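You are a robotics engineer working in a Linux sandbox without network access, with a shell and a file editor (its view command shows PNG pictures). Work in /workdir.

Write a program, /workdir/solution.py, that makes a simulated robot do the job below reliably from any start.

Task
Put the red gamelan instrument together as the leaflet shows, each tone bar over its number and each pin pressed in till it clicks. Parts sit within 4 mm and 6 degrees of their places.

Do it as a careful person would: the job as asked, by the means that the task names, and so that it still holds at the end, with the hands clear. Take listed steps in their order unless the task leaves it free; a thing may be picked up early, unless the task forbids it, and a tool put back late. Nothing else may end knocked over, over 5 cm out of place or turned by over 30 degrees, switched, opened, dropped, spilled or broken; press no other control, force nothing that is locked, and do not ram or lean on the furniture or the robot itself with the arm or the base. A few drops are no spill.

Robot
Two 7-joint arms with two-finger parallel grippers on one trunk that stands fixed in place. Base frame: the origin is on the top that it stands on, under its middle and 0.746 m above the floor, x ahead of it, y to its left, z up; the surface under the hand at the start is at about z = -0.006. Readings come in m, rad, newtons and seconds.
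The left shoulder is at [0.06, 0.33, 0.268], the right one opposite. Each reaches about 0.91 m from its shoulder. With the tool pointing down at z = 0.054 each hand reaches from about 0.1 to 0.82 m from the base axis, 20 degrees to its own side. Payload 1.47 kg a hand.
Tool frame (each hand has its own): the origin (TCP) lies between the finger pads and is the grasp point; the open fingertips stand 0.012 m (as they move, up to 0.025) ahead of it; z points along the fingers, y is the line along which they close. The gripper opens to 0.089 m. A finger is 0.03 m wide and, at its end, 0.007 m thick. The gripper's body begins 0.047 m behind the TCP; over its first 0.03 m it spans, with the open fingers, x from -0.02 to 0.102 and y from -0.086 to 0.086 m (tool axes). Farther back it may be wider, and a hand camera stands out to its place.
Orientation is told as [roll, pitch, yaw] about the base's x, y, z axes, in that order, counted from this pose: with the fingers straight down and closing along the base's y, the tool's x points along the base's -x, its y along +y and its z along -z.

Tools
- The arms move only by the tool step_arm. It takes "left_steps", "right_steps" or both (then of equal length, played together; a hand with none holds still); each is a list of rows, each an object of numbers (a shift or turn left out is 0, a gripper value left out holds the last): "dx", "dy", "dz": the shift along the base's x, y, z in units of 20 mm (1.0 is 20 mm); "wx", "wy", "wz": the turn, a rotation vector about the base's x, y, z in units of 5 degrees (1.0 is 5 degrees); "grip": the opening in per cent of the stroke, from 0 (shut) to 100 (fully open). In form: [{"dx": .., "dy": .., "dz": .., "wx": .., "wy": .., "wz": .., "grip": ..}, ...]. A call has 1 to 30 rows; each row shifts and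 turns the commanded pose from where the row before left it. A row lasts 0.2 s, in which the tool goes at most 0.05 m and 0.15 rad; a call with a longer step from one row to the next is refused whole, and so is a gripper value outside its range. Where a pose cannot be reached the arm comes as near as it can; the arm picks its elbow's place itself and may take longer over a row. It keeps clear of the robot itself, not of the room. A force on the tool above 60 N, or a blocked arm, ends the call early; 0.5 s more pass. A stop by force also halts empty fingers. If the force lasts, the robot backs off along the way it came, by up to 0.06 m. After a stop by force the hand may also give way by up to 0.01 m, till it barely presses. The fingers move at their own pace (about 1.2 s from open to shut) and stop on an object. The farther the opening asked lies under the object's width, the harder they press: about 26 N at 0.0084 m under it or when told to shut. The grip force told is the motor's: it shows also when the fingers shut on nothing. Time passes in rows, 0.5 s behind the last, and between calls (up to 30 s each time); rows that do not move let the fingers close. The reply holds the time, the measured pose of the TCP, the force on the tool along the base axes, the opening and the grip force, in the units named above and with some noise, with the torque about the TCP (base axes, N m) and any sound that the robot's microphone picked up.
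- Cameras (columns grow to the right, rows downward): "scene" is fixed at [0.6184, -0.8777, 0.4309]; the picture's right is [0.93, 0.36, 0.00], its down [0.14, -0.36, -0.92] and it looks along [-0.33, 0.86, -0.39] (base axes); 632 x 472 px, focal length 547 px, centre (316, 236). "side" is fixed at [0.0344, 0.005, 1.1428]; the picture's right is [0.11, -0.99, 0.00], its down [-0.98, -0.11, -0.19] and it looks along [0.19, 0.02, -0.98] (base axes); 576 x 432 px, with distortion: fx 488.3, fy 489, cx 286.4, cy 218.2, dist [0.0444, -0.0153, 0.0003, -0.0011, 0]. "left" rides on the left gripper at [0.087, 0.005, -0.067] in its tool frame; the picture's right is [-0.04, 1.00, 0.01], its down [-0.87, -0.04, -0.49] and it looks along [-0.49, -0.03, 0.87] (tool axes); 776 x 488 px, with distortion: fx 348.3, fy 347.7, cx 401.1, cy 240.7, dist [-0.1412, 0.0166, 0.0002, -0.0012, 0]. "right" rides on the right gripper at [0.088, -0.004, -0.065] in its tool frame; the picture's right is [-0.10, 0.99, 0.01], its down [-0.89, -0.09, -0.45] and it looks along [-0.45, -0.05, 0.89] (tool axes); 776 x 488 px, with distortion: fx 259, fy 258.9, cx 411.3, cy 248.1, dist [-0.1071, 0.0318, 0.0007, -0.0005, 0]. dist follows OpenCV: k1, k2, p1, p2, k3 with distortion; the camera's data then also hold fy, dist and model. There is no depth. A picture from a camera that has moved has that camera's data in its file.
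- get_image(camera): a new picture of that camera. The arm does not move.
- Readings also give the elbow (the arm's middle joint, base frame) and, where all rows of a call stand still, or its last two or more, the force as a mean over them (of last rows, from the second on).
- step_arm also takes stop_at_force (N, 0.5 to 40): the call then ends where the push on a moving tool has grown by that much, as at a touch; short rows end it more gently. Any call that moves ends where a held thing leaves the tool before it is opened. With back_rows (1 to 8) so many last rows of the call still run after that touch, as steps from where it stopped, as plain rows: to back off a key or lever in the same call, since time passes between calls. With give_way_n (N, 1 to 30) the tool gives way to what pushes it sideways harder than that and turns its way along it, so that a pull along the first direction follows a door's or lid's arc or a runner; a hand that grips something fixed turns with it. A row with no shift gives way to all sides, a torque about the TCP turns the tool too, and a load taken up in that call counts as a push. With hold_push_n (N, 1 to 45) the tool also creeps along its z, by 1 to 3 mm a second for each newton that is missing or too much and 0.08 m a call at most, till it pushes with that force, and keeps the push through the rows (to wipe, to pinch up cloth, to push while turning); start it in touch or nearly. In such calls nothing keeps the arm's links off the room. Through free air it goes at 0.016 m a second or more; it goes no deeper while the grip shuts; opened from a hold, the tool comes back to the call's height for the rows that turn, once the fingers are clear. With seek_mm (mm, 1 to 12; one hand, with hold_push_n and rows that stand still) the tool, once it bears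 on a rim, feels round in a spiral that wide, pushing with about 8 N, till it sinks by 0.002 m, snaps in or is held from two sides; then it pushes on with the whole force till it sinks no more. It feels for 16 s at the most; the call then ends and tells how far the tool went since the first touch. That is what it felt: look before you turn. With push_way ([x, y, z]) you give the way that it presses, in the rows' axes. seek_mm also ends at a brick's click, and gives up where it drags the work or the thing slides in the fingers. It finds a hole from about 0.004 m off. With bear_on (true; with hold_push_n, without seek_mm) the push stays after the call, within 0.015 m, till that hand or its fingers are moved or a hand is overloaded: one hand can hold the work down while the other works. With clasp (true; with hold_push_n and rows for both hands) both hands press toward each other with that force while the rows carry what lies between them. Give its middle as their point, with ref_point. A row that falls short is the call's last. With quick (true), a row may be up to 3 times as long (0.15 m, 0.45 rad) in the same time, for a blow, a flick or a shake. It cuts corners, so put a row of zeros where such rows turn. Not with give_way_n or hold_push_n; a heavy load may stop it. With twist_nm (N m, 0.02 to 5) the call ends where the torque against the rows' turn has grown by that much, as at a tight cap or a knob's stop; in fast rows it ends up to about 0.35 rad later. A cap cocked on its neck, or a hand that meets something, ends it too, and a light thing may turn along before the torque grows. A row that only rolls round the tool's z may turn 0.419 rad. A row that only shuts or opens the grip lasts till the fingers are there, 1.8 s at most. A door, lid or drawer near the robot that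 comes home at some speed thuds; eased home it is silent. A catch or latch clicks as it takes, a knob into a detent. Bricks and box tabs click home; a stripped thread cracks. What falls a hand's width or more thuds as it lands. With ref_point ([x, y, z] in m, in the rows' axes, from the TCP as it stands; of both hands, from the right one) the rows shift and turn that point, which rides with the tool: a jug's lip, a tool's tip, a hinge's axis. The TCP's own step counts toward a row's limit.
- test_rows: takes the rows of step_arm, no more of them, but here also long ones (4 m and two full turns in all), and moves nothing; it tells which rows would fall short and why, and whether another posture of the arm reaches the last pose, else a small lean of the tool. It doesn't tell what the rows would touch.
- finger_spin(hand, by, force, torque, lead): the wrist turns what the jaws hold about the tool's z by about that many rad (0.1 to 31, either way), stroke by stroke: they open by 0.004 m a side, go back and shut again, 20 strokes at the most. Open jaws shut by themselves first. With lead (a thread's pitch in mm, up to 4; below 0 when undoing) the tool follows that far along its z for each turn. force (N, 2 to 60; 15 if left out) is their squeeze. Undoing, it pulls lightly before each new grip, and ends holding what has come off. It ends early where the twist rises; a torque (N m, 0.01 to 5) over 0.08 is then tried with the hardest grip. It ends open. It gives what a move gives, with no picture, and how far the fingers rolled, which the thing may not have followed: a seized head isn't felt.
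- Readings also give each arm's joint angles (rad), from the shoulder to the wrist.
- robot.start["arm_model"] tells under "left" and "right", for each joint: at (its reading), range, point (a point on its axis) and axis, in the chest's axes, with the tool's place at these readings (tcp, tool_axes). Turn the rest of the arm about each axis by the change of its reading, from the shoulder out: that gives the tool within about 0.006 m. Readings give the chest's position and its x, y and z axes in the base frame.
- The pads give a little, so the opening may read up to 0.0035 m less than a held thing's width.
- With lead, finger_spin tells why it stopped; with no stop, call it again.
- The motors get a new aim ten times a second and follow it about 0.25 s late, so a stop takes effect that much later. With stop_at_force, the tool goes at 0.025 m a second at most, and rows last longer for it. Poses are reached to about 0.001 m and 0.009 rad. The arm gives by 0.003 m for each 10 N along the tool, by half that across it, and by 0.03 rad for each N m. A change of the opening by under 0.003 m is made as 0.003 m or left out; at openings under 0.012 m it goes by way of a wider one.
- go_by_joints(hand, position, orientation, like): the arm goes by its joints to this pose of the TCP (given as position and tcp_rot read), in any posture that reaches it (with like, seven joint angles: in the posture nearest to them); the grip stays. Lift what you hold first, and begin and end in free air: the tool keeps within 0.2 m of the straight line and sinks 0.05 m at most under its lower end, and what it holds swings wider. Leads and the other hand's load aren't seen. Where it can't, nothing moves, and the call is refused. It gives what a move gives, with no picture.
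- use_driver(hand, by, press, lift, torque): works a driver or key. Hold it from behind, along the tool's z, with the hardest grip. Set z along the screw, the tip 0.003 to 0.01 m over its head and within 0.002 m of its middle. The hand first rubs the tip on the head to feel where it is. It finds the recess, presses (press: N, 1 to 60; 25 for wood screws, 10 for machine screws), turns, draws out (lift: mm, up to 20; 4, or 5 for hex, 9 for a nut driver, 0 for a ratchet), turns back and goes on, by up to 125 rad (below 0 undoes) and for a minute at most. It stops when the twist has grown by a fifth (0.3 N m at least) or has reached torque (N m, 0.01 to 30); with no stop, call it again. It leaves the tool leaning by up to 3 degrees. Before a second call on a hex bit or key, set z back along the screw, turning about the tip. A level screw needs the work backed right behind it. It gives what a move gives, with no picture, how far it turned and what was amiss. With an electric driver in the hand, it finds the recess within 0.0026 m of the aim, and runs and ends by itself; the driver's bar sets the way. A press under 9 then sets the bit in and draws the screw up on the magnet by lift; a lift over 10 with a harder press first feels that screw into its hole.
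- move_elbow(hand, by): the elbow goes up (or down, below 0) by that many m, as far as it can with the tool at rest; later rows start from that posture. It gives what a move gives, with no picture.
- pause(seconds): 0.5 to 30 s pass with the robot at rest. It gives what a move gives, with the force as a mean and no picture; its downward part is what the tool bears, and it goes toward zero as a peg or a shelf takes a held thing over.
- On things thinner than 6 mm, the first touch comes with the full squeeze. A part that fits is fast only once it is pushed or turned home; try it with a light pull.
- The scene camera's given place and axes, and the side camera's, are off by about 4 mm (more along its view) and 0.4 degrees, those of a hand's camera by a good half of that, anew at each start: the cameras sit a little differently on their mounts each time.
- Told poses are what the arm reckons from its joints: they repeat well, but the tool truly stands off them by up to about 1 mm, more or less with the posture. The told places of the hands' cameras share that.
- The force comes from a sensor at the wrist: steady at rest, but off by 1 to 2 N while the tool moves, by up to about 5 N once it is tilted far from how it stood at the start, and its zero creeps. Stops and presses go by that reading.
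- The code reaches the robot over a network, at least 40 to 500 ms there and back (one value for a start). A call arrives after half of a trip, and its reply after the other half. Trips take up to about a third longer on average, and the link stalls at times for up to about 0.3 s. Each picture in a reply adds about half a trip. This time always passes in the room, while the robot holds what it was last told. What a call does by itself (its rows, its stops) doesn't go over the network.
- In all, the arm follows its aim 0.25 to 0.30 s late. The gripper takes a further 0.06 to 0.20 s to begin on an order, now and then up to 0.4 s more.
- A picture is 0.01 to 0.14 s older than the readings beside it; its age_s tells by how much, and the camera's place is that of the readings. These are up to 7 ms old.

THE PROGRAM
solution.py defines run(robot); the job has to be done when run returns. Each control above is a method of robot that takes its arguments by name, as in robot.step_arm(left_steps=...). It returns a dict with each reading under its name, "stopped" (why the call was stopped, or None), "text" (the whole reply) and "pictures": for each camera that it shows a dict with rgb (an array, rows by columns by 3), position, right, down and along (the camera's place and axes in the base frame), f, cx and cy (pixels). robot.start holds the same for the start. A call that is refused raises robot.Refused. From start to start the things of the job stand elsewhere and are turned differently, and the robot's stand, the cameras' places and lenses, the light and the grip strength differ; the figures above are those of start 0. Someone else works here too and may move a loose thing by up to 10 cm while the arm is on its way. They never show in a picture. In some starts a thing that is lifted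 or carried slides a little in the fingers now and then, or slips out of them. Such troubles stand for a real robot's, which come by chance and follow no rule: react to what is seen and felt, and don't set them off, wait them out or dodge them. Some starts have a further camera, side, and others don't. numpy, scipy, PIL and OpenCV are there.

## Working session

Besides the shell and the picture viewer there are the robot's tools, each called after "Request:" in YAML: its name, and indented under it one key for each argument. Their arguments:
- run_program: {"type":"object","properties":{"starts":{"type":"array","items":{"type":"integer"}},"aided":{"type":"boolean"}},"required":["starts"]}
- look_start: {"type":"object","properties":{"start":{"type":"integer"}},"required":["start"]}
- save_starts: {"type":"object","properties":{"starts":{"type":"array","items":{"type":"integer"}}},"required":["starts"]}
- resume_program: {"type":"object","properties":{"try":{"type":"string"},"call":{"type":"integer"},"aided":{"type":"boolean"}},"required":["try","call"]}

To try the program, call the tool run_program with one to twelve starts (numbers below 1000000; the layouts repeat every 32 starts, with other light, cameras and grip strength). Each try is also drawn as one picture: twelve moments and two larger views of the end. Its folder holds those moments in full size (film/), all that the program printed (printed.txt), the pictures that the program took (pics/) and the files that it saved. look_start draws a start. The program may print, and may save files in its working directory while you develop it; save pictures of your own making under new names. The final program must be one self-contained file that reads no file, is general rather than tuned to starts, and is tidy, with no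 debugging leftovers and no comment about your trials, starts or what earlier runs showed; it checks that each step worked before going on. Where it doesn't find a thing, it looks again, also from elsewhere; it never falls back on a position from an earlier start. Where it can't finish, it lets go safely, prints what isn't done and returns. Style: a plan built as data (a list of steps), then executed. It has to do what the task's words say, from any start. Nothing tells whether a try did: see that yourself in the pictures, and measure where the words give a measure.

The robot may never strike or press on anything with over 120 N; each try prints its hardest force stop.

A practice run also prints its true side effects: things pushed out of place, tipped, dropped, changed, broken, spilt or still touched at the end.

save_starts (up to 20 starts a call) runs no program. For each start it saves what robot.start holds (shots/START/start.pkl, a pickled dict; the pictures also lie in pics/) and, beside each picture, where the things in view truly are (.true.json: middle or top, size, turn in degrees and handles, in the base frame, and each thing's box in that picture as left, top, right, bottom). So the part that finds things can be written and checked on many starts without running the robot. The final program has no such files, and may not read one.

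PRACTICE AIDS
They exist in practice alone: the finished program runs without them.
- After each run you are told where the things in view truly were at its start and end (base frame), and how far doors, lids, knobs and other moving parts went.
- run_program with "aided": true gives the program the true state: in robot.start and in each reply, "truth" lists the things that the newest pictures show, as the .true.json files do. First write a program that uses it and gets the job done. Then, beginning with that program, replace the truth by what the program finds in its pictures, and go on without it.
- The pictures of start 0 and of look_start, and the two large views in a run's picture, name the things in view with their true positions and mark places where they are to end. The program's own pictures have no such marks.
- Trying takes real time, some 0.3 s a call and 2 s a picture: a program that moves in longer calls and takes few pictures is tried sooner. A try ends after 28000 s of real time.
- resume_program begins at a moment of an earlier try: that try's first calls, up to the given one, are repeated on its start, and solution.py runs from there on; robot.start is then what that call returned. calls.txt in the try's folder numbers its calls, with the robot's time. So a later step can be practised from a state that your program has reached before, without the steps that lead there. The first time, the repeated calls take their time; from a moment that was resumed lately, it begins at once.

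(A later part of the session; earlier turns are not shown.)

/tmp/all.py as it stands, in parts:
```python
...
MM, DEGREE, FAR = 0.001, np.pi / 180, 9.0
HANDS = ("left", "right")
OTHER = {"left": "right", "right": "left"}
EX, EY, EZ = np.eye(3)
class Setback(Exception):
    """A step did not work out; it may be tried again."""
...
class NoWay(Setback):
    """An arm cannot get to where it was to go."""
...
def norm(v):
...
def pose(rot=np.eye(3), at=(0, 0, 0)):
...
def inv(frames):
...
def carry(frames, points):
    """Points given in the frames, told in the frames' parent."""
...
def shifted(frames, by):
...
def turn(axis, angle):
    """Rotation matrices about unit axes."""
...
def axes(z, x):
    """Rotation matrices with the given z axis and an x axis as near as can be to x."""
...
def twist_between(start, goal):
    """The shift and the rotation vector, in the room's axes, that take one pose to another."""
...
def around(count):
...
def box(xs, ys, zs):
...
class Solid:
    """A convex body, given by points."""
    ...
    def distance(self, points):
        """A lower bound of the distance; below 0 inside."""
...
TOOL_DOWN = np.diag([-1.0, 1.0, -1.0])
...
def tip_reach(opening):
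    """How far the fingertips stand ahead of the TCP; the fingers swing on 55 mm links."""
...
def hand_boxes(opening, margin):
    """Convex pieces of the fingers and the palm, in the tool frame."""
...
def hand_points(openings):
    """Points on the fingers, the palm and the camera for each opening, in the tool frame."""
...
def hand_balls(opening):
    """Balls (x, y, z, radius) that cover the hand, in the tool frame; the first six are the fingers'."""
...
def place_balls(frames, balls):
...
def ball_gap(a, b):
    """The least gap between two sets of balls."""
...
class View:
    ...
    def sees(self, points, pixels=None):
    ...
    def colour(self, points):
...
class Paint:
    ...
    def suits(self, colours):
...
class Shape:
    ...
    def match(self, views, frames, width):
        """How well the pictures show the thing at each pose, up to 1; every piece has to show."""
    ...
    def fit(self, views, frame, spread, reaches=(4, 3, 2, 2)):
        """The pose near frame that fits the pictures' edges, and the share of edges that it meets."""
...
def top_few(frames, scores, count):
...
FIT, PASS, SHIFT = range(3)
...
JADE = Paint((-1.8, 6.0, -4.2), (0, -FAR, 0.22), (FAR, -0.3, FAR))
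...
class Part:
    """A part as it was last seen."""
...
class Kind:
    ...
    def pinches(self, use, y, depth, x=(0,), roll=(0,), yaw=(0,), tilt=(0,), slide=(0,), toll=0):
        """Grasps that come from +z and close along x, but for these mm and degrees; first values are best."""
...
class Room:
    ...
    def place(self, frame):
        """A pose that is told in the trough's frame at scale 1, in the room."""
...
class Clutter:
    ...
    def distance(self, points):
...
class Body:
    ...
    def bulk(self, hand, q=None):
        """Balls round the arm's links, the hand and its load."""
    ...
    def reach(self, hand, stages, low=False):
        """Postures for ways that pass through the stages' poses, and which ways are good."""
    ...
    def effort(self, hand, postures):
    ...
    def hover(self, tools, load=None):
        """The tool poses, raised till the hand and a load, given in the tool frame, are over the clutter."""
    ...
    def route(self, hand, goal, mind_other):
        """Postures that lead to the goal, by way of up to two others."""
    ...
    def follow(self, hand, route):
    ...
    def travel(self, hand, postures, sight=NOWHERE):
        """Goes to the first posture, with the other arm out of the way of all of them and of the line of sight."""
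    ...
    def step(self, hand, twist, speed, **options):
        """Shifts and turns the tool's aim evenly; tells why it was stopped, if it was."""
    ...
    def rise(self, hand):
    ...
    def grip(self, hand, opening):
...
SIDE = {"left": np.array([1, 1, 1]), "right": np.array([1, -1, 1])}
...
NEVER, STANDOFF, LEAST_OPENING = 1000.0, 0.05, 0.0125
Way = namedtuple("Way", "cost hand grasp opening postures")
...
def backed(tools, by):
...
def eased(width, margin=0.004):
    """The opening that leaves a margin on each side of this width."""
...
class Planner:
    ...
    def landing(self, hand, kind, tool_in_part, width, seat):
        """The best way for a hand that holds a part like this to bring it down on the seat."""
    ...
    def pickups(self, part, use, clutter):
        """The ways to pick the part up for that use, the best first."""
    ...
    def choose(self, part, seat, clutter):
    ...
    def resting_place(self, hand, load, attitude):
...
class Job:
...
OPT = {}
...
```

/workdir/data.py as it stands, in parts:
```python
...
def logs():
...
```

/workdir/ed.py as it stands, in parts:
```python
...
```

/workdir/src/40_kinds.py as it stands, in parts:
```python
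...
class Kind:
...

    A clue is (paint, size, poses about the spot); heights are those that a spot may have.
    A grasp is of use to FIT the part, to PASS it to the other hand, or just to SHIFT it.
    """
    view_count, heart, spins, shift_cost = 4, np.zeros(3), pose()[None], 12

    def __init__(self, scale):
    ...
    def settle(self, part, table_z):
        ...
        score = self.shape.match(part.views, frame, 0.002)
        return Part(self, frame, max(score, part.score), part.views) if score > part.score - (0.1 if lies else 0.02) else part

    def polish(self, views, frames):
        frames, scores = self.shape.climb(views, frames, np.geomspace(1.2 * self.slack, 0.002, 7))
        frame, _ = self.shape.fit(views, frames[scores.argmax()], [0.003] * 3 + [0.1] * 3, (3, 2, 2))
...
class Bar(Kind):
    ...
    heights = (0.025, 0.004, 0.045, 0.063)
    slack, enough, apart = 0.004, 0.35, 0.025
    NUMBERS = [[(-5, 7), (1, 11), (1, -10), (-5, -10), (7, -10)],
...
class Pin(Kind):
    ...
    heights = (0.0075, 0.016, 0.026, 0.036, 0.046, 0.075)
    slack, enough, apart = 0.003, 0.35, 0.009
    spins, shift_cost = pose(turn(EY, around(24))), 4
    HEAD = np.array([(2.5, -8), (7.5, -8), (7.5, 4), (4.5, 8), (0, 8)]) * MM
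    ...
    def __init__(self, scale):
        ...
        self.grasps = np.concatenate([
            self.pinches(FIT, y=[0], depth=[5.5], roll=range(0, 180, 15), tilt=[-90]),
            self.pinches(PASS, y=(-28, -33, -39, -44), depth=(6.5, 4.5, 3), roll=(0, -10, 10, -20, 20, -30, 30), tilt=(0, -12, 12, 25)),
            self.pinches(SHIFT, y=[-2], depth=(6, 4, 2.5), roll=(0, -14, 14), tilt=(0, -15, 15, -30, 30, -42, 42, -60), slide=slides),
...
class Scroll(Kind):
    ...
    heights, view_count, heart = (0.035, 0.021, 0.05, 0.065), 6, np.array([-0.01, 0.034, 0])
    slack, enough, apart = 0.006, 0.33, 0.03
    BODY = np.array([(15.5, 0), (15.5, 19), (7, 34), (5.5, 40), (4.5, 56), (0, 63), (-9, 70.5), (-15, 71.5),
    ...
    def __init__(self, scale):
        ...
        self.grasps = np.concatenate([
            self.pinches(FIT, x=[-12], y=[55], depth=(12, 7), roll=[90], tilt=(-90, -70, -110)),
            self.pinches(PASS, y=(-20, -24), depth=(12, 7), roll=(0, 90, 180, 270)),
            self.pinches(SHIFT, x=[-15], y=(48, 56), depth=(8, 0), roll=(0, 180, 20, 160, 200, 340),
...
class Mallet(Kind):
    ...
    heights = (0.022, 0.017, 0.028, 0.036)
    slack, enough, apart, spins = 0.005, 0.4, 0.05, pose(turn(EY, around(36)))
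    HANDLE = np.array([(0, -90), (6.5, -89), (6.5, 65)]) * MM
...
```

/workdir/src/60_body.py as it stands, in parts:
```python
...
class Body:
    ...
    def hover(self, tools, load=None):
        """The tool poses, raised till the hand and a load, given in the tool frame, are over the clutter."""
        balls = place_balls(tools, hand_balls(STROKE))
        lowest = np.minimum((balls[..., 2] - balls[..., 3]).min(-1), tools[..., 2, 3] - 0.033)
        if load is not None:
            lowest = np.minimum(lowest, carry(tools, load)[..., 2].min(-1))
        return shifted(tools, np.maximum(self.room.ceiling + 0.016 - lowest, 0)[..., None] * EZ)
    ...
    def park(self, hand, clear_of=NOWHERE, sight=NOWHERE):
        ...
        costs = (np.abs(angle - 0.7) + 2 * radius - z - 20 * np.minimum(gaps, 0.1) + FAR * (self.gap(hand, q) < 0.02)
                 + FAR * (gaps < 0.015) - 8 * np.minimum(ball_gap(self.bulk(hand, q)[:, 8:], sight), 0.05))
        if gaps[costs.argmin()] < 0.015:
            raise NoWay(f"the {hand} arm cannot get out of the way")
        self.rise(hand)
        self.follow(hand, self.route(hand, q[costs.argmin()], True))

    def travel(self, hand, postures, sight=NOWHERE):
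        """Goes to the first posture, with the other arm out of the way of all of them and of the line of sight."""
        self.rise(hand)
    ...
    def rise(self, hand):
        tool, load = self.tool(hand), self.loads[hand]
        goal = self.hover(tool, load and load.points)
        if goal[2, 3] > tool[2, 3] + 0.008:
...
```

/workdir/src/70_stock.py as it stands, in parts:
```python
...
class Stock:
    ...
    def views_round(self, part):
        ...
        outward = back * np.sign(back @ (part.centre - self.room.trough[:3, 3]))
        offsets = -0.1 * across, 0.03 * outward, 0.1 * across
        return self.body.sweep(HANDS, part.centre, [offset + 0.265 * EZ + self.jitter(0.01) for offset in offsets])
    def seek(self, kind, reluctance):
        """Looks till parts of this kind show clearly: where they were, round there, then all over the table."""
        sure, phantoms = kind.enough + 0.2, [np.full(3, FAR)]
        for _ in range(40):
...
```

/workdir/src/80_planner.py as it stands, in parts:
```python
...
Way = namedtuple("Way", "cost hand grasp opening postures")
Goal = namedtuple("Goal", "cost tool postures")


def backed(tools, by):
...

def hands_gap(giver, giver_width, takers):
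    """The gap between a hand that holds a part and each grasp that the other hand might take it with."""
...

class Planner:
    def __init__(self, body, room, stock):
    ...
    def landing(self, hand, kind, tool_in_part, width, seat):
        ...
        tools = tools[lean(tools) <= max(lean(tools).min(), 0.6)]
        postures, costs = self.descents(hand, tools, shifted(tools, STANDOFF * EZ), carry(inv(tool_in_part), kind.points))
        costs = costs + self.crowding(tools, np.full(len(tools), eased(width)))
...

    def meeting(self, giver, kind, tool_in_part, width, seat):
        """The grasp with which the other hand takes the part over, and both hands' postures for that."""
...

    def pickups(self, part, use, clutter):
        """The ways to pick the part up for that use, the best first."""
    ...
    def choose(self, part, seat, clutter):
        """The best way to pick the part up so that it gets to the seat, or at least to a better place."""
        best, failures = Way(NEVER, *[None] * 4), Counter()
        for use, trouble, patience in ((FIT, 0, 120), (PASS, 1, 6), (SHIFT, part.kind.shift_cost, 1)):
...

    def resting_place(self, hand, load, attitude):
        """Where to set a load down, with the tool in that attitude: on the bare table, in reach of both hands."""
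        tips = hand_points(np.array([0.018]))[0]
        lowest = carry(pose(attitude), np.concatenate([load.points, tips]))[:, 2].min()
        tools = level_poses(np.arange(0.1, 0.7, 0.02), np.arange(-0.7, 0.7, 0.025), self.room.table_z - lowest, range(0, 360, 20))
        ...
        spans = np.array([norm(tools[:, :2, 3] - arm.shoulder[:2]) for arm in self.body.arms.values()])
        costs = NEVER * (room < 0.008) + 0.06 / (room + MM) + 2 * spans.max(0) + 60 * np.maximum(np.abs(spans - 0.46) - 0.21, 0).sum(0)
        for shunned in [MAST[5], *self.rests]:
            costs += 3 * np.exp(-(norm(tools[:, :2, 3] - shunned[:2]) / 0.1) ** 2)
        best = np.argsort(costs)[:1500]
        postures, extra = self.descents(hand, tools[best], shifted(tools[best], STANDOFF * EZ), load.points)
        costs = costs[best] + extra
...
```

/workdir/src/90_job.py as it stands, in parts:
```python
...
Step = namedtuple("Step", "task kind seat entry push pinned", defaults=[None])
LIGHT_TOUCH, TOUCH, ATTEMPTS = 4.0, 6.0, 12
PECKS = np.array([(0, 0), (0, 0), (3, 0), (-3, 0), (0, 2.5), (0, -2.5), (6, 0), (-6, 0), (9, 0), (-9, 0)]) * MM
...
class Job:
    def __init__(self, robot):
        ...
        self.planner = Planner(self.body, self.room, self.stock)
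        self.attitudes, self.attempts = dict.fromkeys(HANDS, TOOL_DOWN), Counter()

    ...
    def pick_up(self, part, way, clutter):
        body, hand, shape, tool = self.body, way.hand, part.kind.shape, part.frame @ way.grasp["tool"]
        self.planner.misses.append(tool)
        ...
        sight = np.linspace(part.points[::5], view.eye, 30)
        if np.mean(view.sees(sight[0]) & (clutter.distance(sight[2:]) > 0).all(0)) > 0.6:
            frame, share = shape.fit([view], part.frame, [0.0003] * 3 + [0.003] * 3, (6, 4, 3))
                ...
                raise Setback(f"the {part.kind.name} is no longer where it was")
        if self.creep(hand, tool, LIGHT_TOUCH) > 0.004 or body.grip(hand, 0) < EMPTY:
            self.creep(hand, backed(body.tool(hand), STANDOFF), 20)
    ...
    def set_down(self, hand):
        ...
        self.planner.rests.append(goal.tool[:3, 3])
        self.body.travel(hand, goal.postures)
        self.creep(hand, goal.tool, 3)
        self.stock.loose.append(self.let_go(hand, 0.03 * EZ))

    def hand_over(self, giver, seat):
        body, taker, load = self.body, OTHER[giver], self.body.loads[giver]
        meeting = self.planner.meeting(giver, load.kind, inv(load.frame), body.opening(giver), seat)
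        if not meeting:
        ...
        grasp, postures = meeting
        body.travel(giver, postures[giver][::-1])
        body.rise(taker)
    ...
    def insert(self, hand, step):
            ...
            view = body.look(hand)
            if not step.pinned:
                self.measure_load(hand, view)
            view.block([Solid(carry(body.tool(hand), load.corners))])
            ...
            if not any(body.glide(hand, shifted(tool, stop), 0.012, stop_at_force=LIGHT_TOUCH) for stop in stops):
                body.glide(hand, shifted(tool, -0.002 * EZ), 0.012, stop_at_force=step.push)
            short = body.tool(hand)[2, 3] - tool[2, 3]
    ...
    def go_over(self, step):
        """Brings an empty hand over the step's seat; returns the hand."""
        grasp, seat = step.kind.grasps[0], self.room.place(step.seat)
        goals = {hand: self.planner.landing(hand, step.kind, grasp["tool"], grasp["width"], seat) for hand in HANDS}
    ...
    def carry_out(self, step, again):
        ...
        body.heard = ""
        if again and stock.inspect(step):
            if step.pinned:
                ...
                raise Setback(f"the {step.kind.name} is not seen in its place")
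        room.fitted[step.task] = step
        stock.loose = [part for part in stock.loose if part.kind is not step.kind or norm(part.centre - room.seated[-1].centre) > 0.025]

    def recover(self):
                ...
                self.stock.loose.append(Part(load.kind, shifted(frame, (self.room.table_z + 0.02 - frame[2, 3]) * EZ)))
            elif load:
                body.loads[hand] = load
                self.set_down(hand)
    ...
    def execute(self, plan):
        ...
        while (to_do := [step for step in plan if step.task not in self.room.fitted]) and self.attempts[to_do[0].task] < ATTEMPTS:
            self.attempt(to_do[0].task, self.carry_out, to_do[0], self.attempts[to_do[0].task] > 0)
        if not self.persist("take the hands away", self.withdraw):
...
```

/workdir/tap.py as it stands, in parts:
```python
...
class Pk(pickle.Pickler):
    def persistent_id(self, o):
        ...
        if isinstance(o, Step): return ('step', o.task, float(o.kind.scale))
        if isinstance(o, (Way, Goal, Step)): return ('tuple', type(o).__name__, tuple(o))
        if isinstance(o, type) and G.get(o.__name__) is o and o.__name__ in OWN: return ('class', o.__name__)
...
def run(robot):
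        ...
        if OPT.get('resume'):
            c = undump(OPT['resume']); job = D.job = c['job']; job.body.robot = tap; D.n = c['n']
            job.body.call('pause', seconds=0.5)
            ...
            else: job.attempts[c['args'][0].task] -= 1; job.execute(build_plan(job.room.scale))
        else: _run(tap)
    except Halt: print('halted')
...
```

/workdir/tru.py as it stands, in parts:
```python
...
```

```bash
cd /workdir && cat > /tmp/e.py <<'E'
from ed import *
# kinds
sub('kinds','''    view_count, heart, spins, shift_cost = 4, np.zeros(3), pose()[None], 12
''','''    view_count, view_spread, heart, spins, shift_cost = 4, 0.1, np.zeros(3), pose()[None], 12
''')
sub('kinds','''    A clue is (paint, size, poses about the spot); heights are those that a spot may have.
''','''    A clue is (paint, size, poses about the spot); heights are those that a spot may have. A match
    that scores enough is worth a closer look; one that scores sure is believed.
''')
sub('kinds','''        return Part(self, frame, max(score, part.score), part.views) if score > part.score - (0.1 if lies else 0.02) else part
''','''        agrees = score > part.score - (0.1 if lies or up[2] > 0.99 else 0.02)
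        return Part(self, frame, max(score, part.score), part.views) if agrees else part

    def shows(self, view, frame):
        """Whether this one close view shows the part in about that pose."""
        fitted, share = self.shape.fit([view], frame, [0.0003] * 3 + [0.003] * 3, (6, 4, 3))
        return share > 0.35 or self.shape.match([view], np.array([fitted, frame]), 0.003).max() > 0.3
''')
sub('kinds','slack, enough, apart = 0.004, 0.35, 0.025','slack, enough, sure, apart = 0.004, 0.35, 0.55, 0.025')
sub('kinds','slack, enough, apart = 0.003, 0.35, 0.009','slack, enough, sure, apart = 0.003, 0.35, 0.58, 0.009')
sub('kinds','slack, enough, apart = 0.006, 0.33, 0.03','slack, enough, sure, apart, view_spread = 0.006, 0.33, 0.42, 0.03, 0.16')
sub('kinds','slack, enough, apart, spins = 0.005, 0.4, 0.05,','slack, enough, sure, apart, spins = 0.005, 0.4, 0.6, 0.05,')
sub('kinds','''            self.pinches(FIT, y=[0], depth=[5.5], roll=range(0, 180, 15), tilt=[-90]),
''','''            *(self.pinches(FIT, y=[0], depth=[5.5 - abs(tilt) / 30], roll=range(0, 180, 15), tilt=[tilt - 90],
                           slide=[0.3 * tilt], toll=abs(tilt) / 60) for tilt in (0, 15, -15, 30, -30)),
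''')
sub('kinds','''roll=[90], tilt=(-90, -70, -110)),
            self.pinches(PASS, y=(-20, -24), depth=(12, 7), roll=(0, 90, 180, 270)),''','''roll=[90], tilt=(-90, -72, -108, -55, -125)),
            self.pinches(PASS, y=(-20, -24), depth=(12, 7, 2), roll=(0, 90, 180, 270), tilt=(0, 15, 30)),''')
sub('kinds','''    def polish(self, views, frames):
        """A scroll may lean''','''    def shows(self, view, frame):
        """Seen edge on, a scroll has little outline to go by, so its colour tells."""
        points = carry(frame, self.points[self.points[:, 1] > 0.005] * 0.85 + 0.15 * self.heart)
        return np.mean(JADE.suits(view.colour(points)) + ~view.sees(points) > 0.5) > 0.6

    def polish(self, views, frames):
        """A scroll may lean''')
# body
sub('body','''        """The tool poses, raised till the hand and a load, given in the tool frame, are over the clutter."""''','''        """The tool poses, raised till the hand and its load are over the clutter."""''')
sub('body','''        if load is not None:
            lowest = np.minimum(lowest, carry(tools, load)[..., 2].min(-1))''','''        if load:
            lowest = np.minimum(lowest, carry(tools, load.corners)[..., 2].min(-1))''')
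sub('body','''        tool, load = self.tool(hand), self.loads[hand]
        goal = self.hover(tool, load and load.points)''','''        tool = self.tool(hand)
        goal = self.hover(tool, self.loads[hand])''')
span('body','''                 + FAR * (gaps < 0.015) - 8''','''    def travel''','''                 - 8 * np.minimum(ball_gap(self.bulk(hand, q)[:, 8:], sight), 0.05))
        self.rise(hand)
        for goal in top_few(q[gaps > 0.015], -costs[gaps > 0.015], 8):
            with suppress(NoWay):
                return self.follow(hand, self.route(hand, goal, True))
        raise NoWay(f"the {hand} arm cannot get out of the way")

''')
# stock
sub('stock','offsets = -0.1 * across, 0.03 * outward, 0.1 * across','offsets = -part.kind.view_spread * across, 0.03 * outward, part.kind.view_spread * across')
sub('stock','sure, phantoms = kind.enough + 0.2,','sure, phantoms = kind.sure,')
# planner
sub('planner','STANDOFF * EZ), carry(inv(tool_in_part), kind.points))','STANDOFF * EZ), Part(kind, inv(tool_in_part)))')
sub('planner','STANDOFF * EZ), load.points)','STANDOFF * EZ), load)')
sub('planner','''Goal = namedtuple("Goal", "cost tool postures")
''','''Goal = namedtuple("Goal", "cost tool postures")
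Meeting = namedtuple("Meeting", "cost grasp postures")
''')
span('planner','def hands_gap','class Planner','''def cheapest(options, default=None):
    return min(options, key=lambda option: option[0], default=default)


def hands_gap(*grasps):
    """The gap between two hands, each given by its pose and by the width that it grips."""
    hands = [(tool, eased(width, 0.006)) for tool, width in grasps]
    gap = ball_gap(*(place_balls(tool, hand_balls(opening)[6:]) for tool, opening in hands))
    for (tool, opening), (other, other_opening) in itertools.permutations(hands):
        points = carry(inv(other) @ tool, hand_points(np.array([opening]))[0])
        gap = min(gap, *(Solid(corners).distance(points).min() for corners in hand_boxes(other_opening, 0)))
    return gap


''')
span('planner','    def meeting','    def pickups','''    def fittings(self, hand, kind, seat, square_to=EX):
        """The grasps, closing square to that line, with which the hand gets a part to the seat; each with its landing."""
        grasps = kind.grasps[kind.grasps["use"] == FIT]
        askew = np.abs(grasps["tool"][:, :3, 1] @ square_to)
        for grasp in sorted(grasps[askew < askew.min() + 0.01], key=lambda grasp: grasp["cost"]):
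            goal = self.landing(hand, kind, grasp["tool"], grasp["width"], seat)
            if goal.cost < NEVER:
                yield grasp, goal

    def meeting(self, giver, kind, tool_in_part, width, seat):
        """The grasp with which the other hand takes the part over, and both hands' postures for that."""
        body, taker = self.body, OTHER[giver]
        fittings = ((grasp, goal) for grasp, goal in self.fittings(taker, kind, seat, tool_in_part[:3, 1])
                    if hands_gap((tool_in_part, width), (grasp["tool"], grasp["width"])) > MM)
        places = box((0.3, 0.38), (-0.1, 0, 0.1), self.room.table_z + np.array([0.185, 0.22, 0.28]))
        turns, options = pose(Rotation.random(4000, body.random).as_matrix()), [(NEVER, Meeting(NEVER, None, None))]
        for grasp, goal in itertools.islice(fittings, 2):
            holds = {giver: tool_in_part, taker: grasp["tool"]}
            ease = sum((turns @ hold)[:, :3, 2] @ ((0.15, -0.6, -0.8) * SIDE[hand]) for hand, hold in holds.items())
            frames = shifted(top_few(turns, ease, 30)[:, None], places).reshape(-1, 4, 4)
            costs, postures = np.linspace(0, 0.5, len(frames)) + 10 * frames[:, 2, 3] + goal.cost, {}
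            for hand, hold in holds.items():
                postures[hand], good = body.reach(hand, [backed(frames @ hold, STANDOFF), frames @ hold])
                costs += NEVER * ~good + 0.3 * body.effort(hand, postures[hand]) + 3 * (postures[hand][..., 5].min(1) < -0.2)
            for hand in holds:
                links, other = body.bulk(hand, postures[hand][:, 1])[:, :13], body.bulk(OTHER[hand], postures[OTHER[hand]][:, 1])
                costs += NEVER * (ball_gap(links, other) < 0.02)
            postures = {hand: q[costs.argmin()] for hand, q in postures.items()}
            options.append((costs.min(), Meeting(grasp["cost"] + goal.cost, grasp, postures)))
        return cheapest(options)[1]

''')
span('planner','''        best, failures = Way(NEVER''','    def resting_place','''        best, uses = Way(NEVER, *[None] * 4), [(FIT, 0, 120), (PASS, 0.5, 6)] * (seat is not None)
        for use, trouble, tries in [*uses, (SHIFT, part.kind.shift_cost + 3 * len(self.rests), 1)]:
            patience = dict.fromkeys(HANDS, tries)
            for way in self.pickups(part, use, clutter) if trouble < best.cost else []:
                cost, hold = way.cost + trouble, (way.hand, part.kind, way.grasp["tool"], way.grasp["width"], seat)
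                if cost < best.cost and patience[way.hand] > 0:
                    onward = 0 if use == SHIFT else (self.landing if use == FIT else self.meeting)(*hold).cost
                    patience[way.hand] -= 1 if onward >= NEVER else 6
                    if onward < NEVER:
                        best = cheapest([best, way._replace(cost=cost + min(onward, 4))])
        return best

''')
sub('kinds','pose(turn(EY, around(24))), 4','pose(turn(EY, around(24))), 5.5')
sub('planner','''        tips = hand_points(np.array([0.018]))[0]
''','''        tips = hand_points(np.array([self.body.opening(hand)]))[0]
''')
span('planner','''        costs = NEVER * (room < 0.008)''','''        for shunned''','''        costs = 0.08 / (room + MM) + 2 * spans.max(0) + np.minimum(60 * np.maximum(np.abs(spans - 0.46) - 0.21, 0), 4).sum(0)
        costs += NEVER * ((room < 0.004) | (np.abs(spans[HANDS.index(hand)] - 0.46) > 0.26))
''')
sub('planner','best = np.argsort(costs)[:1500]','best = np.argsort(costs)[np.unique(np.geomspace(200, 8000, 1500).astype(int)) - 200]')
# job
span('job','''        if np.mean(view.sees(sight[0])''','''        if self.creep(hand, tool, LIGHT''','''        in_sight = view.sees(sight[0]) & (clutter.distance(sight[2:]) > 0.003).all(0)
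        if in_sight.mean() > 0.6 and not part.kind.shows(view, part.frame):
            raise Setback(f"the {part.kind.name} is no longer where it was")
''')
sub('job','body, hand, shape, tool = self.body, way.hand, part.kind.shape, part.frame','body, hand, tool = self.body, way.hand, part.frame')
sub('job','''        self.creep(hand, goal.tool, 3)
''','''        if self.creep(hand, shifted(goal.tool, 0.01 * EZ)) < 0.005:
            self.creep(hand, shifted(goal.tool, -0.04 * EZ), 3, 0.01)
''')
span('job','''        meeting = self.planner.meeting(giver''','''        body.travel(giver''','''        cost, grasp, postures = self.planner.meeting(giver, load.kind, inv(load.frame), body.opening(giver), seat)
        if cost >= NEVER:
            raise Setback(f"the {load.kind.name} cannot be handed over as it is held")
''')
sub('job','''            if not step.pinned:
                self.measure_load''','''            if isinstance(load.kind, (Bar, Mallet)):
                self.measure_load''')
sub('job','shifted(tool, -0.002 * EZ), 0.012','shifted(tool, -0.005 * EZ), 0.012')
sub('job','''        body.travel(hand, goal.postures)
        for peck''','''        body.travel(hand, goal.postures)
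        self.begun.add(step.task)
        for peck''')
sub('job','self.attitudes, self.attempts = dict.fromkeys(HANDS, TOOL_DOWN), Counter()','self.attitudes, self.attempts, self.begun = dict.fromkeys(HANDS, TOOL_DOWN), Counter(), set()')
span('job','''        grasp, seat = step.kind.grasps[0]''','''        if again and stock.inspect''','''        options = [(goal.cost, hand, goal.postures) for hand in HANDS
                   for _, goal in self.planner.fittings(hand, step.kind, self.room.place(step.seat))]
        if not options:
            raise NoWay("neither hand gets over the place")
        _, hand, postures = cheapest(options)
        self.body.travel(hand, postures)
        return hand

    def press(self, hand, step):
        """Presses a pin home with the shut fingertips, in small steps that make up for the arm's giving way."""
        body, pin = self.body, Part(step.kind, self.room.place(step.seat))
        top = pose(body.tool(hand)[:3, :3], [*pin.frame[:2, 3], pin.points[:, 2].max()])
        home = backed(top, tip_reach(0) - carry(inv(top), pin.points)[:, 2].min())
        body.grip(hand, 0)
        self.creep(hand, shifted(home, 0.024 * EZ))
        self.creep(hand, shifted(home, -0.008 * EZ), 3, 0.008)
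        pushed = np.zeros(6)
        for _ in range(30):
            miss, force = twist_between(body.tool(hand), home), body.force(hand)
            play = 0.005 if "snap" in body.heard else 0.0025 if force[2] > FIRM_PUSH else 0
            if play or not -0.022 < miss[2] < 0.004:
                break
            push = np.r_[0.9 * miss[:2] + 0.0003 * force[:2], -0.003, 0.9 * miss[3:]]
            pushed += push
            if body.step(hand, push, 0.008):
                pushed[:] = 0
        body.step(hand, np.r_[0.012 * EZ, 0, 0, 0] - pushed, 0.06)
        if abs(miss[2]) >= play:
            raise Setback("the pin did not click home")

    def carry_out(self, step):
        """Does one step; if an earlier try got to the seat, it first looks at what that try has left."""
        body, room, stock = self.body, self.room, self.stock
        body.heard, again = "", step.task in self.begun
''')
sub('job','LIGHT_TOUCH, TOUCH, ATTEMPTS = 4.0, 6.0, 12','LIGHT_TOUCH, TOUCH, FIRM_PUSH, ATTEMPTS = 4.0, 6.0, 50.0, 12')
sub('job','to_do[0], self.attempts[to_do[0].task] > 0)','to_do[0])')
sub('job','''        room.fitted[step.task] = step
''','''        room.fitted[step.task], self.planner.rests = step, []
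''')
sub('tap.py','(Way, Goal, Step)','(Way, Goal, Step, Meeting)')
sub('tap.py','''        else: _run(tap)''','''        else:
            if OPT.get('only'):
                ex = Job.execute; Job.execute = lambda s, plan: ex(s, [plan[int(k)] for k in OPT['only'].split(',')])
            _run(tap)''')
sub('tap.py','job.body.robot = tap;',"job.body.robot = tap; job.__dict__.setdefault('begun', set());")
E
PYTHONPATH=. python3 /tmp/e.py && cat > /tmp/x.py <<'E'
from dev import *
for r,e in (('015_start30',139),('015_start15',136),('015_start15',127),('015_start15',141)):
    c=ev(r,e); job=c['job']; part=c['args'][0]; n=c['n']+1
    while not os.path.exists(f'/workdir/runs/{r}/d/v{n}.pkl'): n+=1
    v=raw_view(r,n,job); k=part.kind
    o=[]
    for d in (0,0.01,0.02,0.04):
        points = carry(shifted(part.frame,d*EX), k.points[k.points[:, 1] > 0.005] * 0.85 + 0.15 * k.heart); o.append(np.mean(JADE.suits(v.colour(points))>0.5))
    print(r,e,np.array(o))
c=ev('015_start15',142); job=c['job']; h=c['args'][0]; load=job.body.loads[h]; att=job.attitudes[h]; t=time.time()
g=job.planner.resting_place(h,load,att); print(show(g),g.tool[:3,3],time.time()-t)
for r,e in (('015_start15',135),('015_start15',126),('015_start12',64)):
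    c=ev(r,e); t=time.time(); c['job'].planner.rests=[]; print(show(c['job'].planner.choose(*c['args'])),time.time()-t)
E
./py /tmp/x.py; ./py exp/plan_all.py 0 10 11 12 13 17 22 24 26
```

```text
015_start30 139 [0.967 0.867 0.582 0.064]
015_start15 136 [0.94  0.819 0.615 0.133]
015_start15 127 [0.824 0.713 0.655 0.299]
015_start15 141 [1.    0.969 0.914 0.554]
Goal(7.1 lean 16) [ 0.6   -0.075  0.038] 1.2892251014709473
Way(13.1 left use 2 c 0.8 w 39 o 51) 0.09084415435791016
Way(0.7 right use 1 c 0.0 w 17 o 29) 0.8070249557495117
Way(3.1 right use 1 c 0.0 w 5 o 17) 2.04551100730896
0  rF1 lF6/28 rF1 lF1 lF2 lF1 rF6/28 lP1 rF0 rF0 lP1 rP3/20 lP1 rP1 rS10 (11s)
10  lF1 lF7/28 rF1 rF1 lF2 rF1 lF1 lP1 rF0 rF1 rP1 rS7/15 rP2 rP5 lP1 (13s)
11  lF1 lF1 lF1 lF1 lF1 lF1 rF1 lP2 rP1 rF0 lS8/30 lP2 rS6 lP2 lP2 (15s)
12  lF1 lF1 rF1 lF1 lF1 lF1 lF1 lP1 lP1 rF1/10 lP4 rP2 lP2 rS6 lP1 (13s)
13  rF1 lF1 lF1 rF1 rF1 rF1 rF1 lP1 rF0 rF3 rP1 lP2 rS6 rS8/26 lP3/10 (14s)
17  lF1 rF1 rF1 lF1 lF1 rF1 rF1 lP1 rP3/30 rF0 rP3 lP1 lP5/10 lP6 rP2 (14s)
22  lF1 lF1 lF1 lF1 rF8/40 rF6/28 lF2 lS12 rP1/15 rF1 rS6 lP2 lP1 lP2 rP1 (13s)
24  lF1 lF1 lF1 lF1 lF1 lF1 rF1 lP2 rP1 lF0 rP2 lP2 NONE lP2 lP3/10 (12s)
26  rF6/15 lF1 rF1 lF1 lF2 lF1 rF1 lP2 lP1 lF1 lP5 lP1 lP4/12 lP4 lP1 (17s)
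```

```bash
cd /workdir && cat > /tmp/e.py <<'E'
from ed import *
sub('kinds','''            self.pinches(PASS, y=(-20, -24), depth=(12, 7, 2), roll=(0, 90, 180, 270), tilt=(0, 15, 30)),''','''            self.pinches(PASS, y=(-20, -24), depth=(12, 7, 2), roll=(0, 90, 180, 270), tilt=(0, 15, 30)),
            self.pinches(PASS, y=[-27], depth=(4, 0), roll=(0, 90, 180, 270), tilt=[-20], toll=1.5),''')
E
PYTHONPATH=. python3 /tmp/e.py && cat > /tmp/x.py <<'E'
from dev import *
c=ev('015_start15',135); job=c['job']; part,seat,cl=c['args']; job.planner.rests=[]; k=part.kind
print(show(job.planner.choose(*c['args'])))
P=np.concatenate([k.BODY,k.TENON]); H=ConvexHull(P); com=np.array([-9,32])*MM
job.stock.loose=[]
for (i,j),e in zip(H.simplices,H.equations):
    d=P[j]-P[i]; t=(com-P[i])@d/(d@d)
    if -0.3<t<1.3:
        down=np.r_[e[:2],0]; R=axes(-down,EZ).T; s=''
        for at in ((0.15,-0.08),(0.62,-0.15)):
          for yaw in (0,1.5,3):
            f=pose(turn(EZ,yaw)@R); f=shifted(f,[*at,job.room.table_z]-carry(f,k.heart)*[1,1,0]-carry(f,k.points)[:,2].min()*EZ)
            w=job.planner.choose(Part(k,f),seat,None); s+=f" {w.hand[0]}{'FPS'[w.grasp['use']]}{w.cost:.0f}"
        print(down,round(t,2),round(norm(d)*1e3),s)
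E
./py /tmp/x.py
```

```text
Way(3.5 right use 1 c 2.5 w 27 o 39)
[-0.967 -0.254  0.   ] -0.11 20  rP3 rF4 rP2 rP1 rP2 rP1
[-0.886 -0.464  0.   ] 0.13 56  rP4 rF2 rF2 rF2 rP4 lF2
[-0. -1.  0.] 1.16 14  lF0 lF0 lF0 rF1 rF1 rF1
[-0.196  0.981  0.   ] 0.82 10  rS13 lS13 rS13 rS13 rS13 rS13
[-0.447  0.894  0.   ] 0.44 6  rS13 rP2 rP2 rP2 rS13 rP2
[0.959 0.285 0.   ] 0.5 39  rP1 rP1 rP1 rP1 rP1 rP1
```

```bash
cd /workdir && python3 build.py only=14,15,16 until=600
```

```text
1936 lines
```

Request:
run_program:
  starts: [30,15,26,22]
  aided: true

```text
start 30: the program ran to its end; ended at 291 s after 149 calls; force stops 0; side effects: none; picture: runs/016_start30/film.png
truly, at the start (base frame, m): saron trough middle [0.331, -0.114, 0.031], turned -87.0 degrees; tone bar middle [0.235, -0.52, 0.019], turned 179.0 degrees; tone bar middle [0.163, 0.198, 0.016], turned -168.0 degrees; tone bar middle [0.314, -0.515, 0.019], turned 11.0 degrees; tone bar middle [0.305, 0.225, 0.016], turned -176.0 degrees; tone bar middle [0.362, 0.223, 0.016], turned -174.0 degrees; tone bar middle [0.234, 0.224, 0.016], turned 23.0 degrees; tone bar middle [0.156, -0.522, 0.019], turned -177.0 degrees; end scroll middle [0.48, 0.087, 0.046], turned -102.0 degrees; end scroll middle [0.517, -0.311, 0.046], turned 66.0 degrees; wooden mallet middle [0.435, -0.53, 0.022], turned -88.0 degrees; bar pin middle [0.491, 0.274, 0.001], turned -12.0 degrees; bar pin middle [0.458, -0.139, 0.001], turned 98.0 degrees; bar pin middle [0.179, 0.052, 0.001], turned 116.0 degrees; bar pin middle [0.531, 0.2, 0.001], turned 62.0 degrees; bar pin middle [0.555, -0.035, 0.001], turned 50.0 degrees
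truly, at the end (base frame, m): saron trough middle [0.331, -0.114, 0.031], turned -87.0 degrees; tone bar middle [0.235, -0.52, 0.019], turned 179.0 degrees; tone bar middle [0.163, 0.198, 0.016], turned -168.0 degrees; tone bar middle [0.314, -0.515, 0.019], turned 11.0 degrees; tone bar middle [0.305, 0.225, 0.016], turned -176.0 degrees; tone bar middle [0.362, 0.223, 0.016], turned -174.0 degrees; tone bar middle [0.234, 0.224, 0.016], turned 23.0 degrees; tone bar middle [0.156, -0.522, 0.019], turned -177.0 degrees; end scroll middle [0.365, -0.337, 0.071], turned -87.0 degrees; end scroll middle [0.344, 0.112, 0.071], turned 93.0 degrees; wooden mallet middle [0.251, -0.107, 0.027], turned -87.0 degrees; bar pin middle [0.491, 0.274, 0.001], turned -12.0 degrees; bar pin middle [0.458, -0.139, 0.001], turned 98.0 degrees; bar pin middle [0.179, 0.052, 0.001], turned 116.0 degrees; bar pin middle [0.531, 0.2, 0.001], turned 62.0 degrees; bar pin middle [0.555, -0.035, 0.001], turned 50.0 degrees
Trying to fit the left scroll: the scroll is not seen in its place
Trying to fit the right scroll: the scroll is not seen in its place
The instrument is complete.
real 492 cpu 69 sim 290 calls 149 MB 401

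start 15: the program ran to its end; ended at 534 s after 250 calls; force stops 0; side effects: none; picture: runs/016_start15/film.png
truly, at the start (base frame, m): saron trough middle [0.288, 0.119, 0.034], turned -89.0 degrees; tone bar middle [0.305, 0.517, 0.019], turned 154.0 degrees; tone bar middle [0.424, -0.205, 0.02], turned -167.0 degrees; tone bar middle [0.384, 0.51, 0.019], turned -19.0 degrees; tone bar middle [0.358, -0.206, 0.02], turned -167.0 degrees; tone bar middle [0.159, 0.552, 0.019], turned 158.0 degrees; tone bar middle [0.23, 0.555, 0.019], turned 149.0 degrees; tone bar middle [0.308, -0.239, 0.02], turned -165.0 degrees; end scroll middle [0.494, 0.36, 0.013], turned -83.0 degrees; end scroll middle [0.612, -0.178, 0.015], turned 57.0 degrees; wooden mallet middle [0.509, -0.189, 0.024], turned -85.0 degrees; bar pin middle [0.446, 0.587, 0.003], turned 2.0 degrees; bar pin middle [0.514, 0.233, 0.003], turned -47.0 degrees; bar pin middle [0.464, 0.493, 0.003], turned 33.0 degrees; bar pin middle [0.541, 0.029, 0.003], turned -69.0 degrees; bar pin middle [0.356, 0.408, 0.003], turned -161.0 degrees
truly, at the end (base frame, m): saron trough middle [0.288, 0.119, 0.034], turned -89.0 degrees; tone bar middle [0.305, 0.517, 0.019], turned 154.0 degrees; tone bar middle [0.424, -0.205, 0.02], turned -167.0 degrees; tone bar middle [0.384, 0.51, 0.019], turned -19.0 degrees; tone bar middle [0.358, -0.206, 0.02], turned -167.0 degrees; tone bar middle [0.159, 0.552, 0.019], turned 158.0 degrees; tone bar middle [0.23, 0.555, 0.019], turned 149.0 degrees; tone bar middle [0.308, -0.239, 0.02], turned -165.0 degrees; end scroll middle [0.315, -0.109, 0.074], turned -89.0 degrees; end scroll middle [0.309, 0.348, 0.074], turned 91.0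 degrees; wooden mallet middle [0.206, 0.125, 0.03], turned -89.0 degrees; bar pin middle [0.446, 0.587, 0.003], turned 2.0 degrees; bar pin middle [0.514, 0.233, 0.003], turned -47.0 degrees; bar pin middle [0.464, 0.493, 0.003], turned 33.0 degrees; bar pin middle [0.541, 0.029, 0.003], turned -69.0 degrees; bar pin middle [0.356, 0.408, 0.003], turned -161.0 degrees
Trying to fit the left scroll: the scroll is not seen in its place
Trying to fit the right scroll: the fingers did not get hold of the scroll
Trying to fit the right scroll: the scroll is not seen in its place
Trying to lay the mallet in its cradles: the mallet is not seen in its place
The instrument is complete.
real 815 cpu 92 sim 534 calls 250 MB 457

start 26: the program ran to its end; ended at 296 s after 158 calls; force stops 0; side effects: none; picture: runs/016_start26/film.png
truly, at the start (base frame, m): saron trough middle [0.304, 0.175, 0.032], turned -93.0 degrees; tone bar middle [0.319, -0.156, 0.019], turned 22.0 degrees; tone bar middle [0.301, 0.545, 0.018], turned 155.0 degrees; tone bar middle [0.378, -0.157, 0.019], turned -155.0 degrees; tone bar middle [0.367, 0.529, 0.018], turned 170.0 degrees; tone bar middle [0.157, 0.6, 0.018], turned -37.0 degrees; tone bar middle [0.226, 0.59, 0.018], turned 129.0 degrees; tone bar middle [0.251, -0.17, 0.019], turned -171.0 degrees; end scroll middle [0.595, 0.413, 0.018], turned 37.0 degrees; end scroll middle [0.6, -0.096, 0.014], turned 172.0 degrees; wooden mallet middle [0.356, -0.297, 0.007], turned 9.0 degrees; bar pin middle [0.463, 0.309, 0.002], turned -141.0 degrees; bar pin middle [0.528, 0.505, 0.002], turned -1.0 degrees; bar pin middle [0.556, 0.171, 0.002], turned 137.0 degrees; bar pin middle [0.612, 0.465, 0.002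], turned 34.0 degrees; bar pin middle [0.438, 0.112, 0.002], turned 121.0 degrees
truly, at the end (base frame, m): saron trough middle [0.304, 0.175, 0.032], turned -93.0 degrees; tone bar middle [0.319, -0.156, 0.019], turned 22.0 degrees; tone bar middle [0.301, 0.545, 0.018], turned 155.0 degrees; tone bar middle [0.378, -0.157, 0.019], turned -155.0 degrees; tone bar middle [0.367, 0.529, 0.018], turned 170.0 degrees; tone bar middle [0.157, 0.6, 0.018], turned -37.0 degrees; tone bar middle [0.226, 0.59, 0.018], turned 129.0 degrees; tone bar middle [0.251, -0.17, 0.019], turned -171.0 degrees; end scroll middle [0.316, -0.046, 0.071], turned -93.0 degrees; end scroll middle [0.339, 0.395, 0.071], turned 87.0 degrees; wooden mallet middle [0.227, 0.187, 0.028], turned -93.0 degrees; bar pin middle [0.463, 0.309, 0.002], turned -141.0 degrees; bar pin middle [0.528, 0.505, 0.002], turned -1.0 degrees; bar pin middle [0.556, 0.171, 0.002], turned 137.0 degrees; bar pin middle [0.612, 0.465, 0.002], turned 34.0 degrees; bar pin middle [0.438, 0.112, 0.002], turned 121.0 degrees
Trying to fit the left scroll: the scroll is not seen in its place
Trying to fit the right scroll: the scroll is not seen in its place
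Trying to lay the mallet in its cradles: the mallet is not seen in its place
The instrument is complete.
real 497 cpu 67 sim 296 calls 158 MB 421

start 22: the program ran to its end; ended at 369 s after 185 calls; force stops 0; side effects: none; picture: runs/016_start22/film.png
truly, at the start (base frame, m): saron trough middle [0.252, 0.108, 0.035], turned -85.0 degrees; tone bar middle [0.365, -0.267, 0.023], turned -7.0 degrees; tone bar middle [0.212, 0.491, 0.02], turned 178.0 degrees; tone bar middle [0.302, -0.265, 0.023], turned -1.0 degrees; tone bar middle [0.28, 0.498, 0.02], turned -179.0 degrees; tone bar middle [0.174, -0.287, 0.023], turned 9.0 degrees; tone bar middle [0.225, -0.275, 0.023], turned -172.0 degrees; tone bar middle [0.143, 0.504, 0.02], turned 159.0 degrees; end scroll middle [0.382, 0.389, 0.017], turned 172.0 degrees; end scroll middle [0.016, -0.133, 0.017], turned -101.0 degrees; wooden mallet middle [0.392, -0.364, 0.01], turned 2.0 degrees; bar pin middle [0.383, 0.069, 0.005], turned -42.0 degrees; bar pin middle [0.466, 0.231, 0.005], turned 105.0 degrees; bar pin middle [0.478, 0.061, 0.005], turned -7.0 degrees; bar pin middle [0.57, -0.118, 0.005], turned 105.0 degrees; bar pin middle [0.471, 0.133, 0.005], turned 73.0 degrees
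truly, at the end (base frame, m): saron trough middle [0.252, 0.108, 0.035], turned -85.0 degrees; tone bar middle [0.365, -0.267, 0.023], turned -7.0 degrees; tone bar middle [0.212, 0.491, 0.02], turned 178.0 degrees; tone bar middle [0.302, -0.265, 0.023], turned -1.0 degrees; tone bar middle [0.28, 0.498, 0.02], turned -179.0 degrees; tone bar middle [0.174, -0.287, 0.023], turned 9.0 degrees; tone bar middle [0.225, -0.275, 0.023], turned -172.0 degrees; tone bar middle [0.143, 0.504, 0.02], turned 159.0 degrees; end scroll middle [0.297, -0.116, 0.076], turned -85.0 degrees; end scroll middle [0.254, 0.337, 0.076], turned 95.0 degrees; wooden mallet middle [0.171, 0.112, 0.031], turned -85.0 degrees; bar pin middle [0.383, 0.069, 0.005], turned -42.0 degrees; bar pin middle [0.466, 0.231, 0.005], turned 105.0 degrees; bar pin middle [0.478, 0.061, 0.005], turned -7.0 degrees; bar pin middle [0.57, -0.118, 0.005], turned 105.0 degrees; bar pin middle [0.471, 0.133, 0.005], turned 73.0 degrees
Trying to fit the left scroll: the scroll is no longer where it was
Trying to fit the left scroll: the scroll is not seen in its place
Trying to fit the right scroll: the fingers did not get hold of the scroll
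Trying to fit the right scroll: the fingers did not get hold of the scroll
Trying to fit the right scroll: the scroll is not seen in its place
The instrument is complete.
real 622 cpu 79 sim 368 calls 185 MB 397
```

View /workdir/runs/016_start26/film.png

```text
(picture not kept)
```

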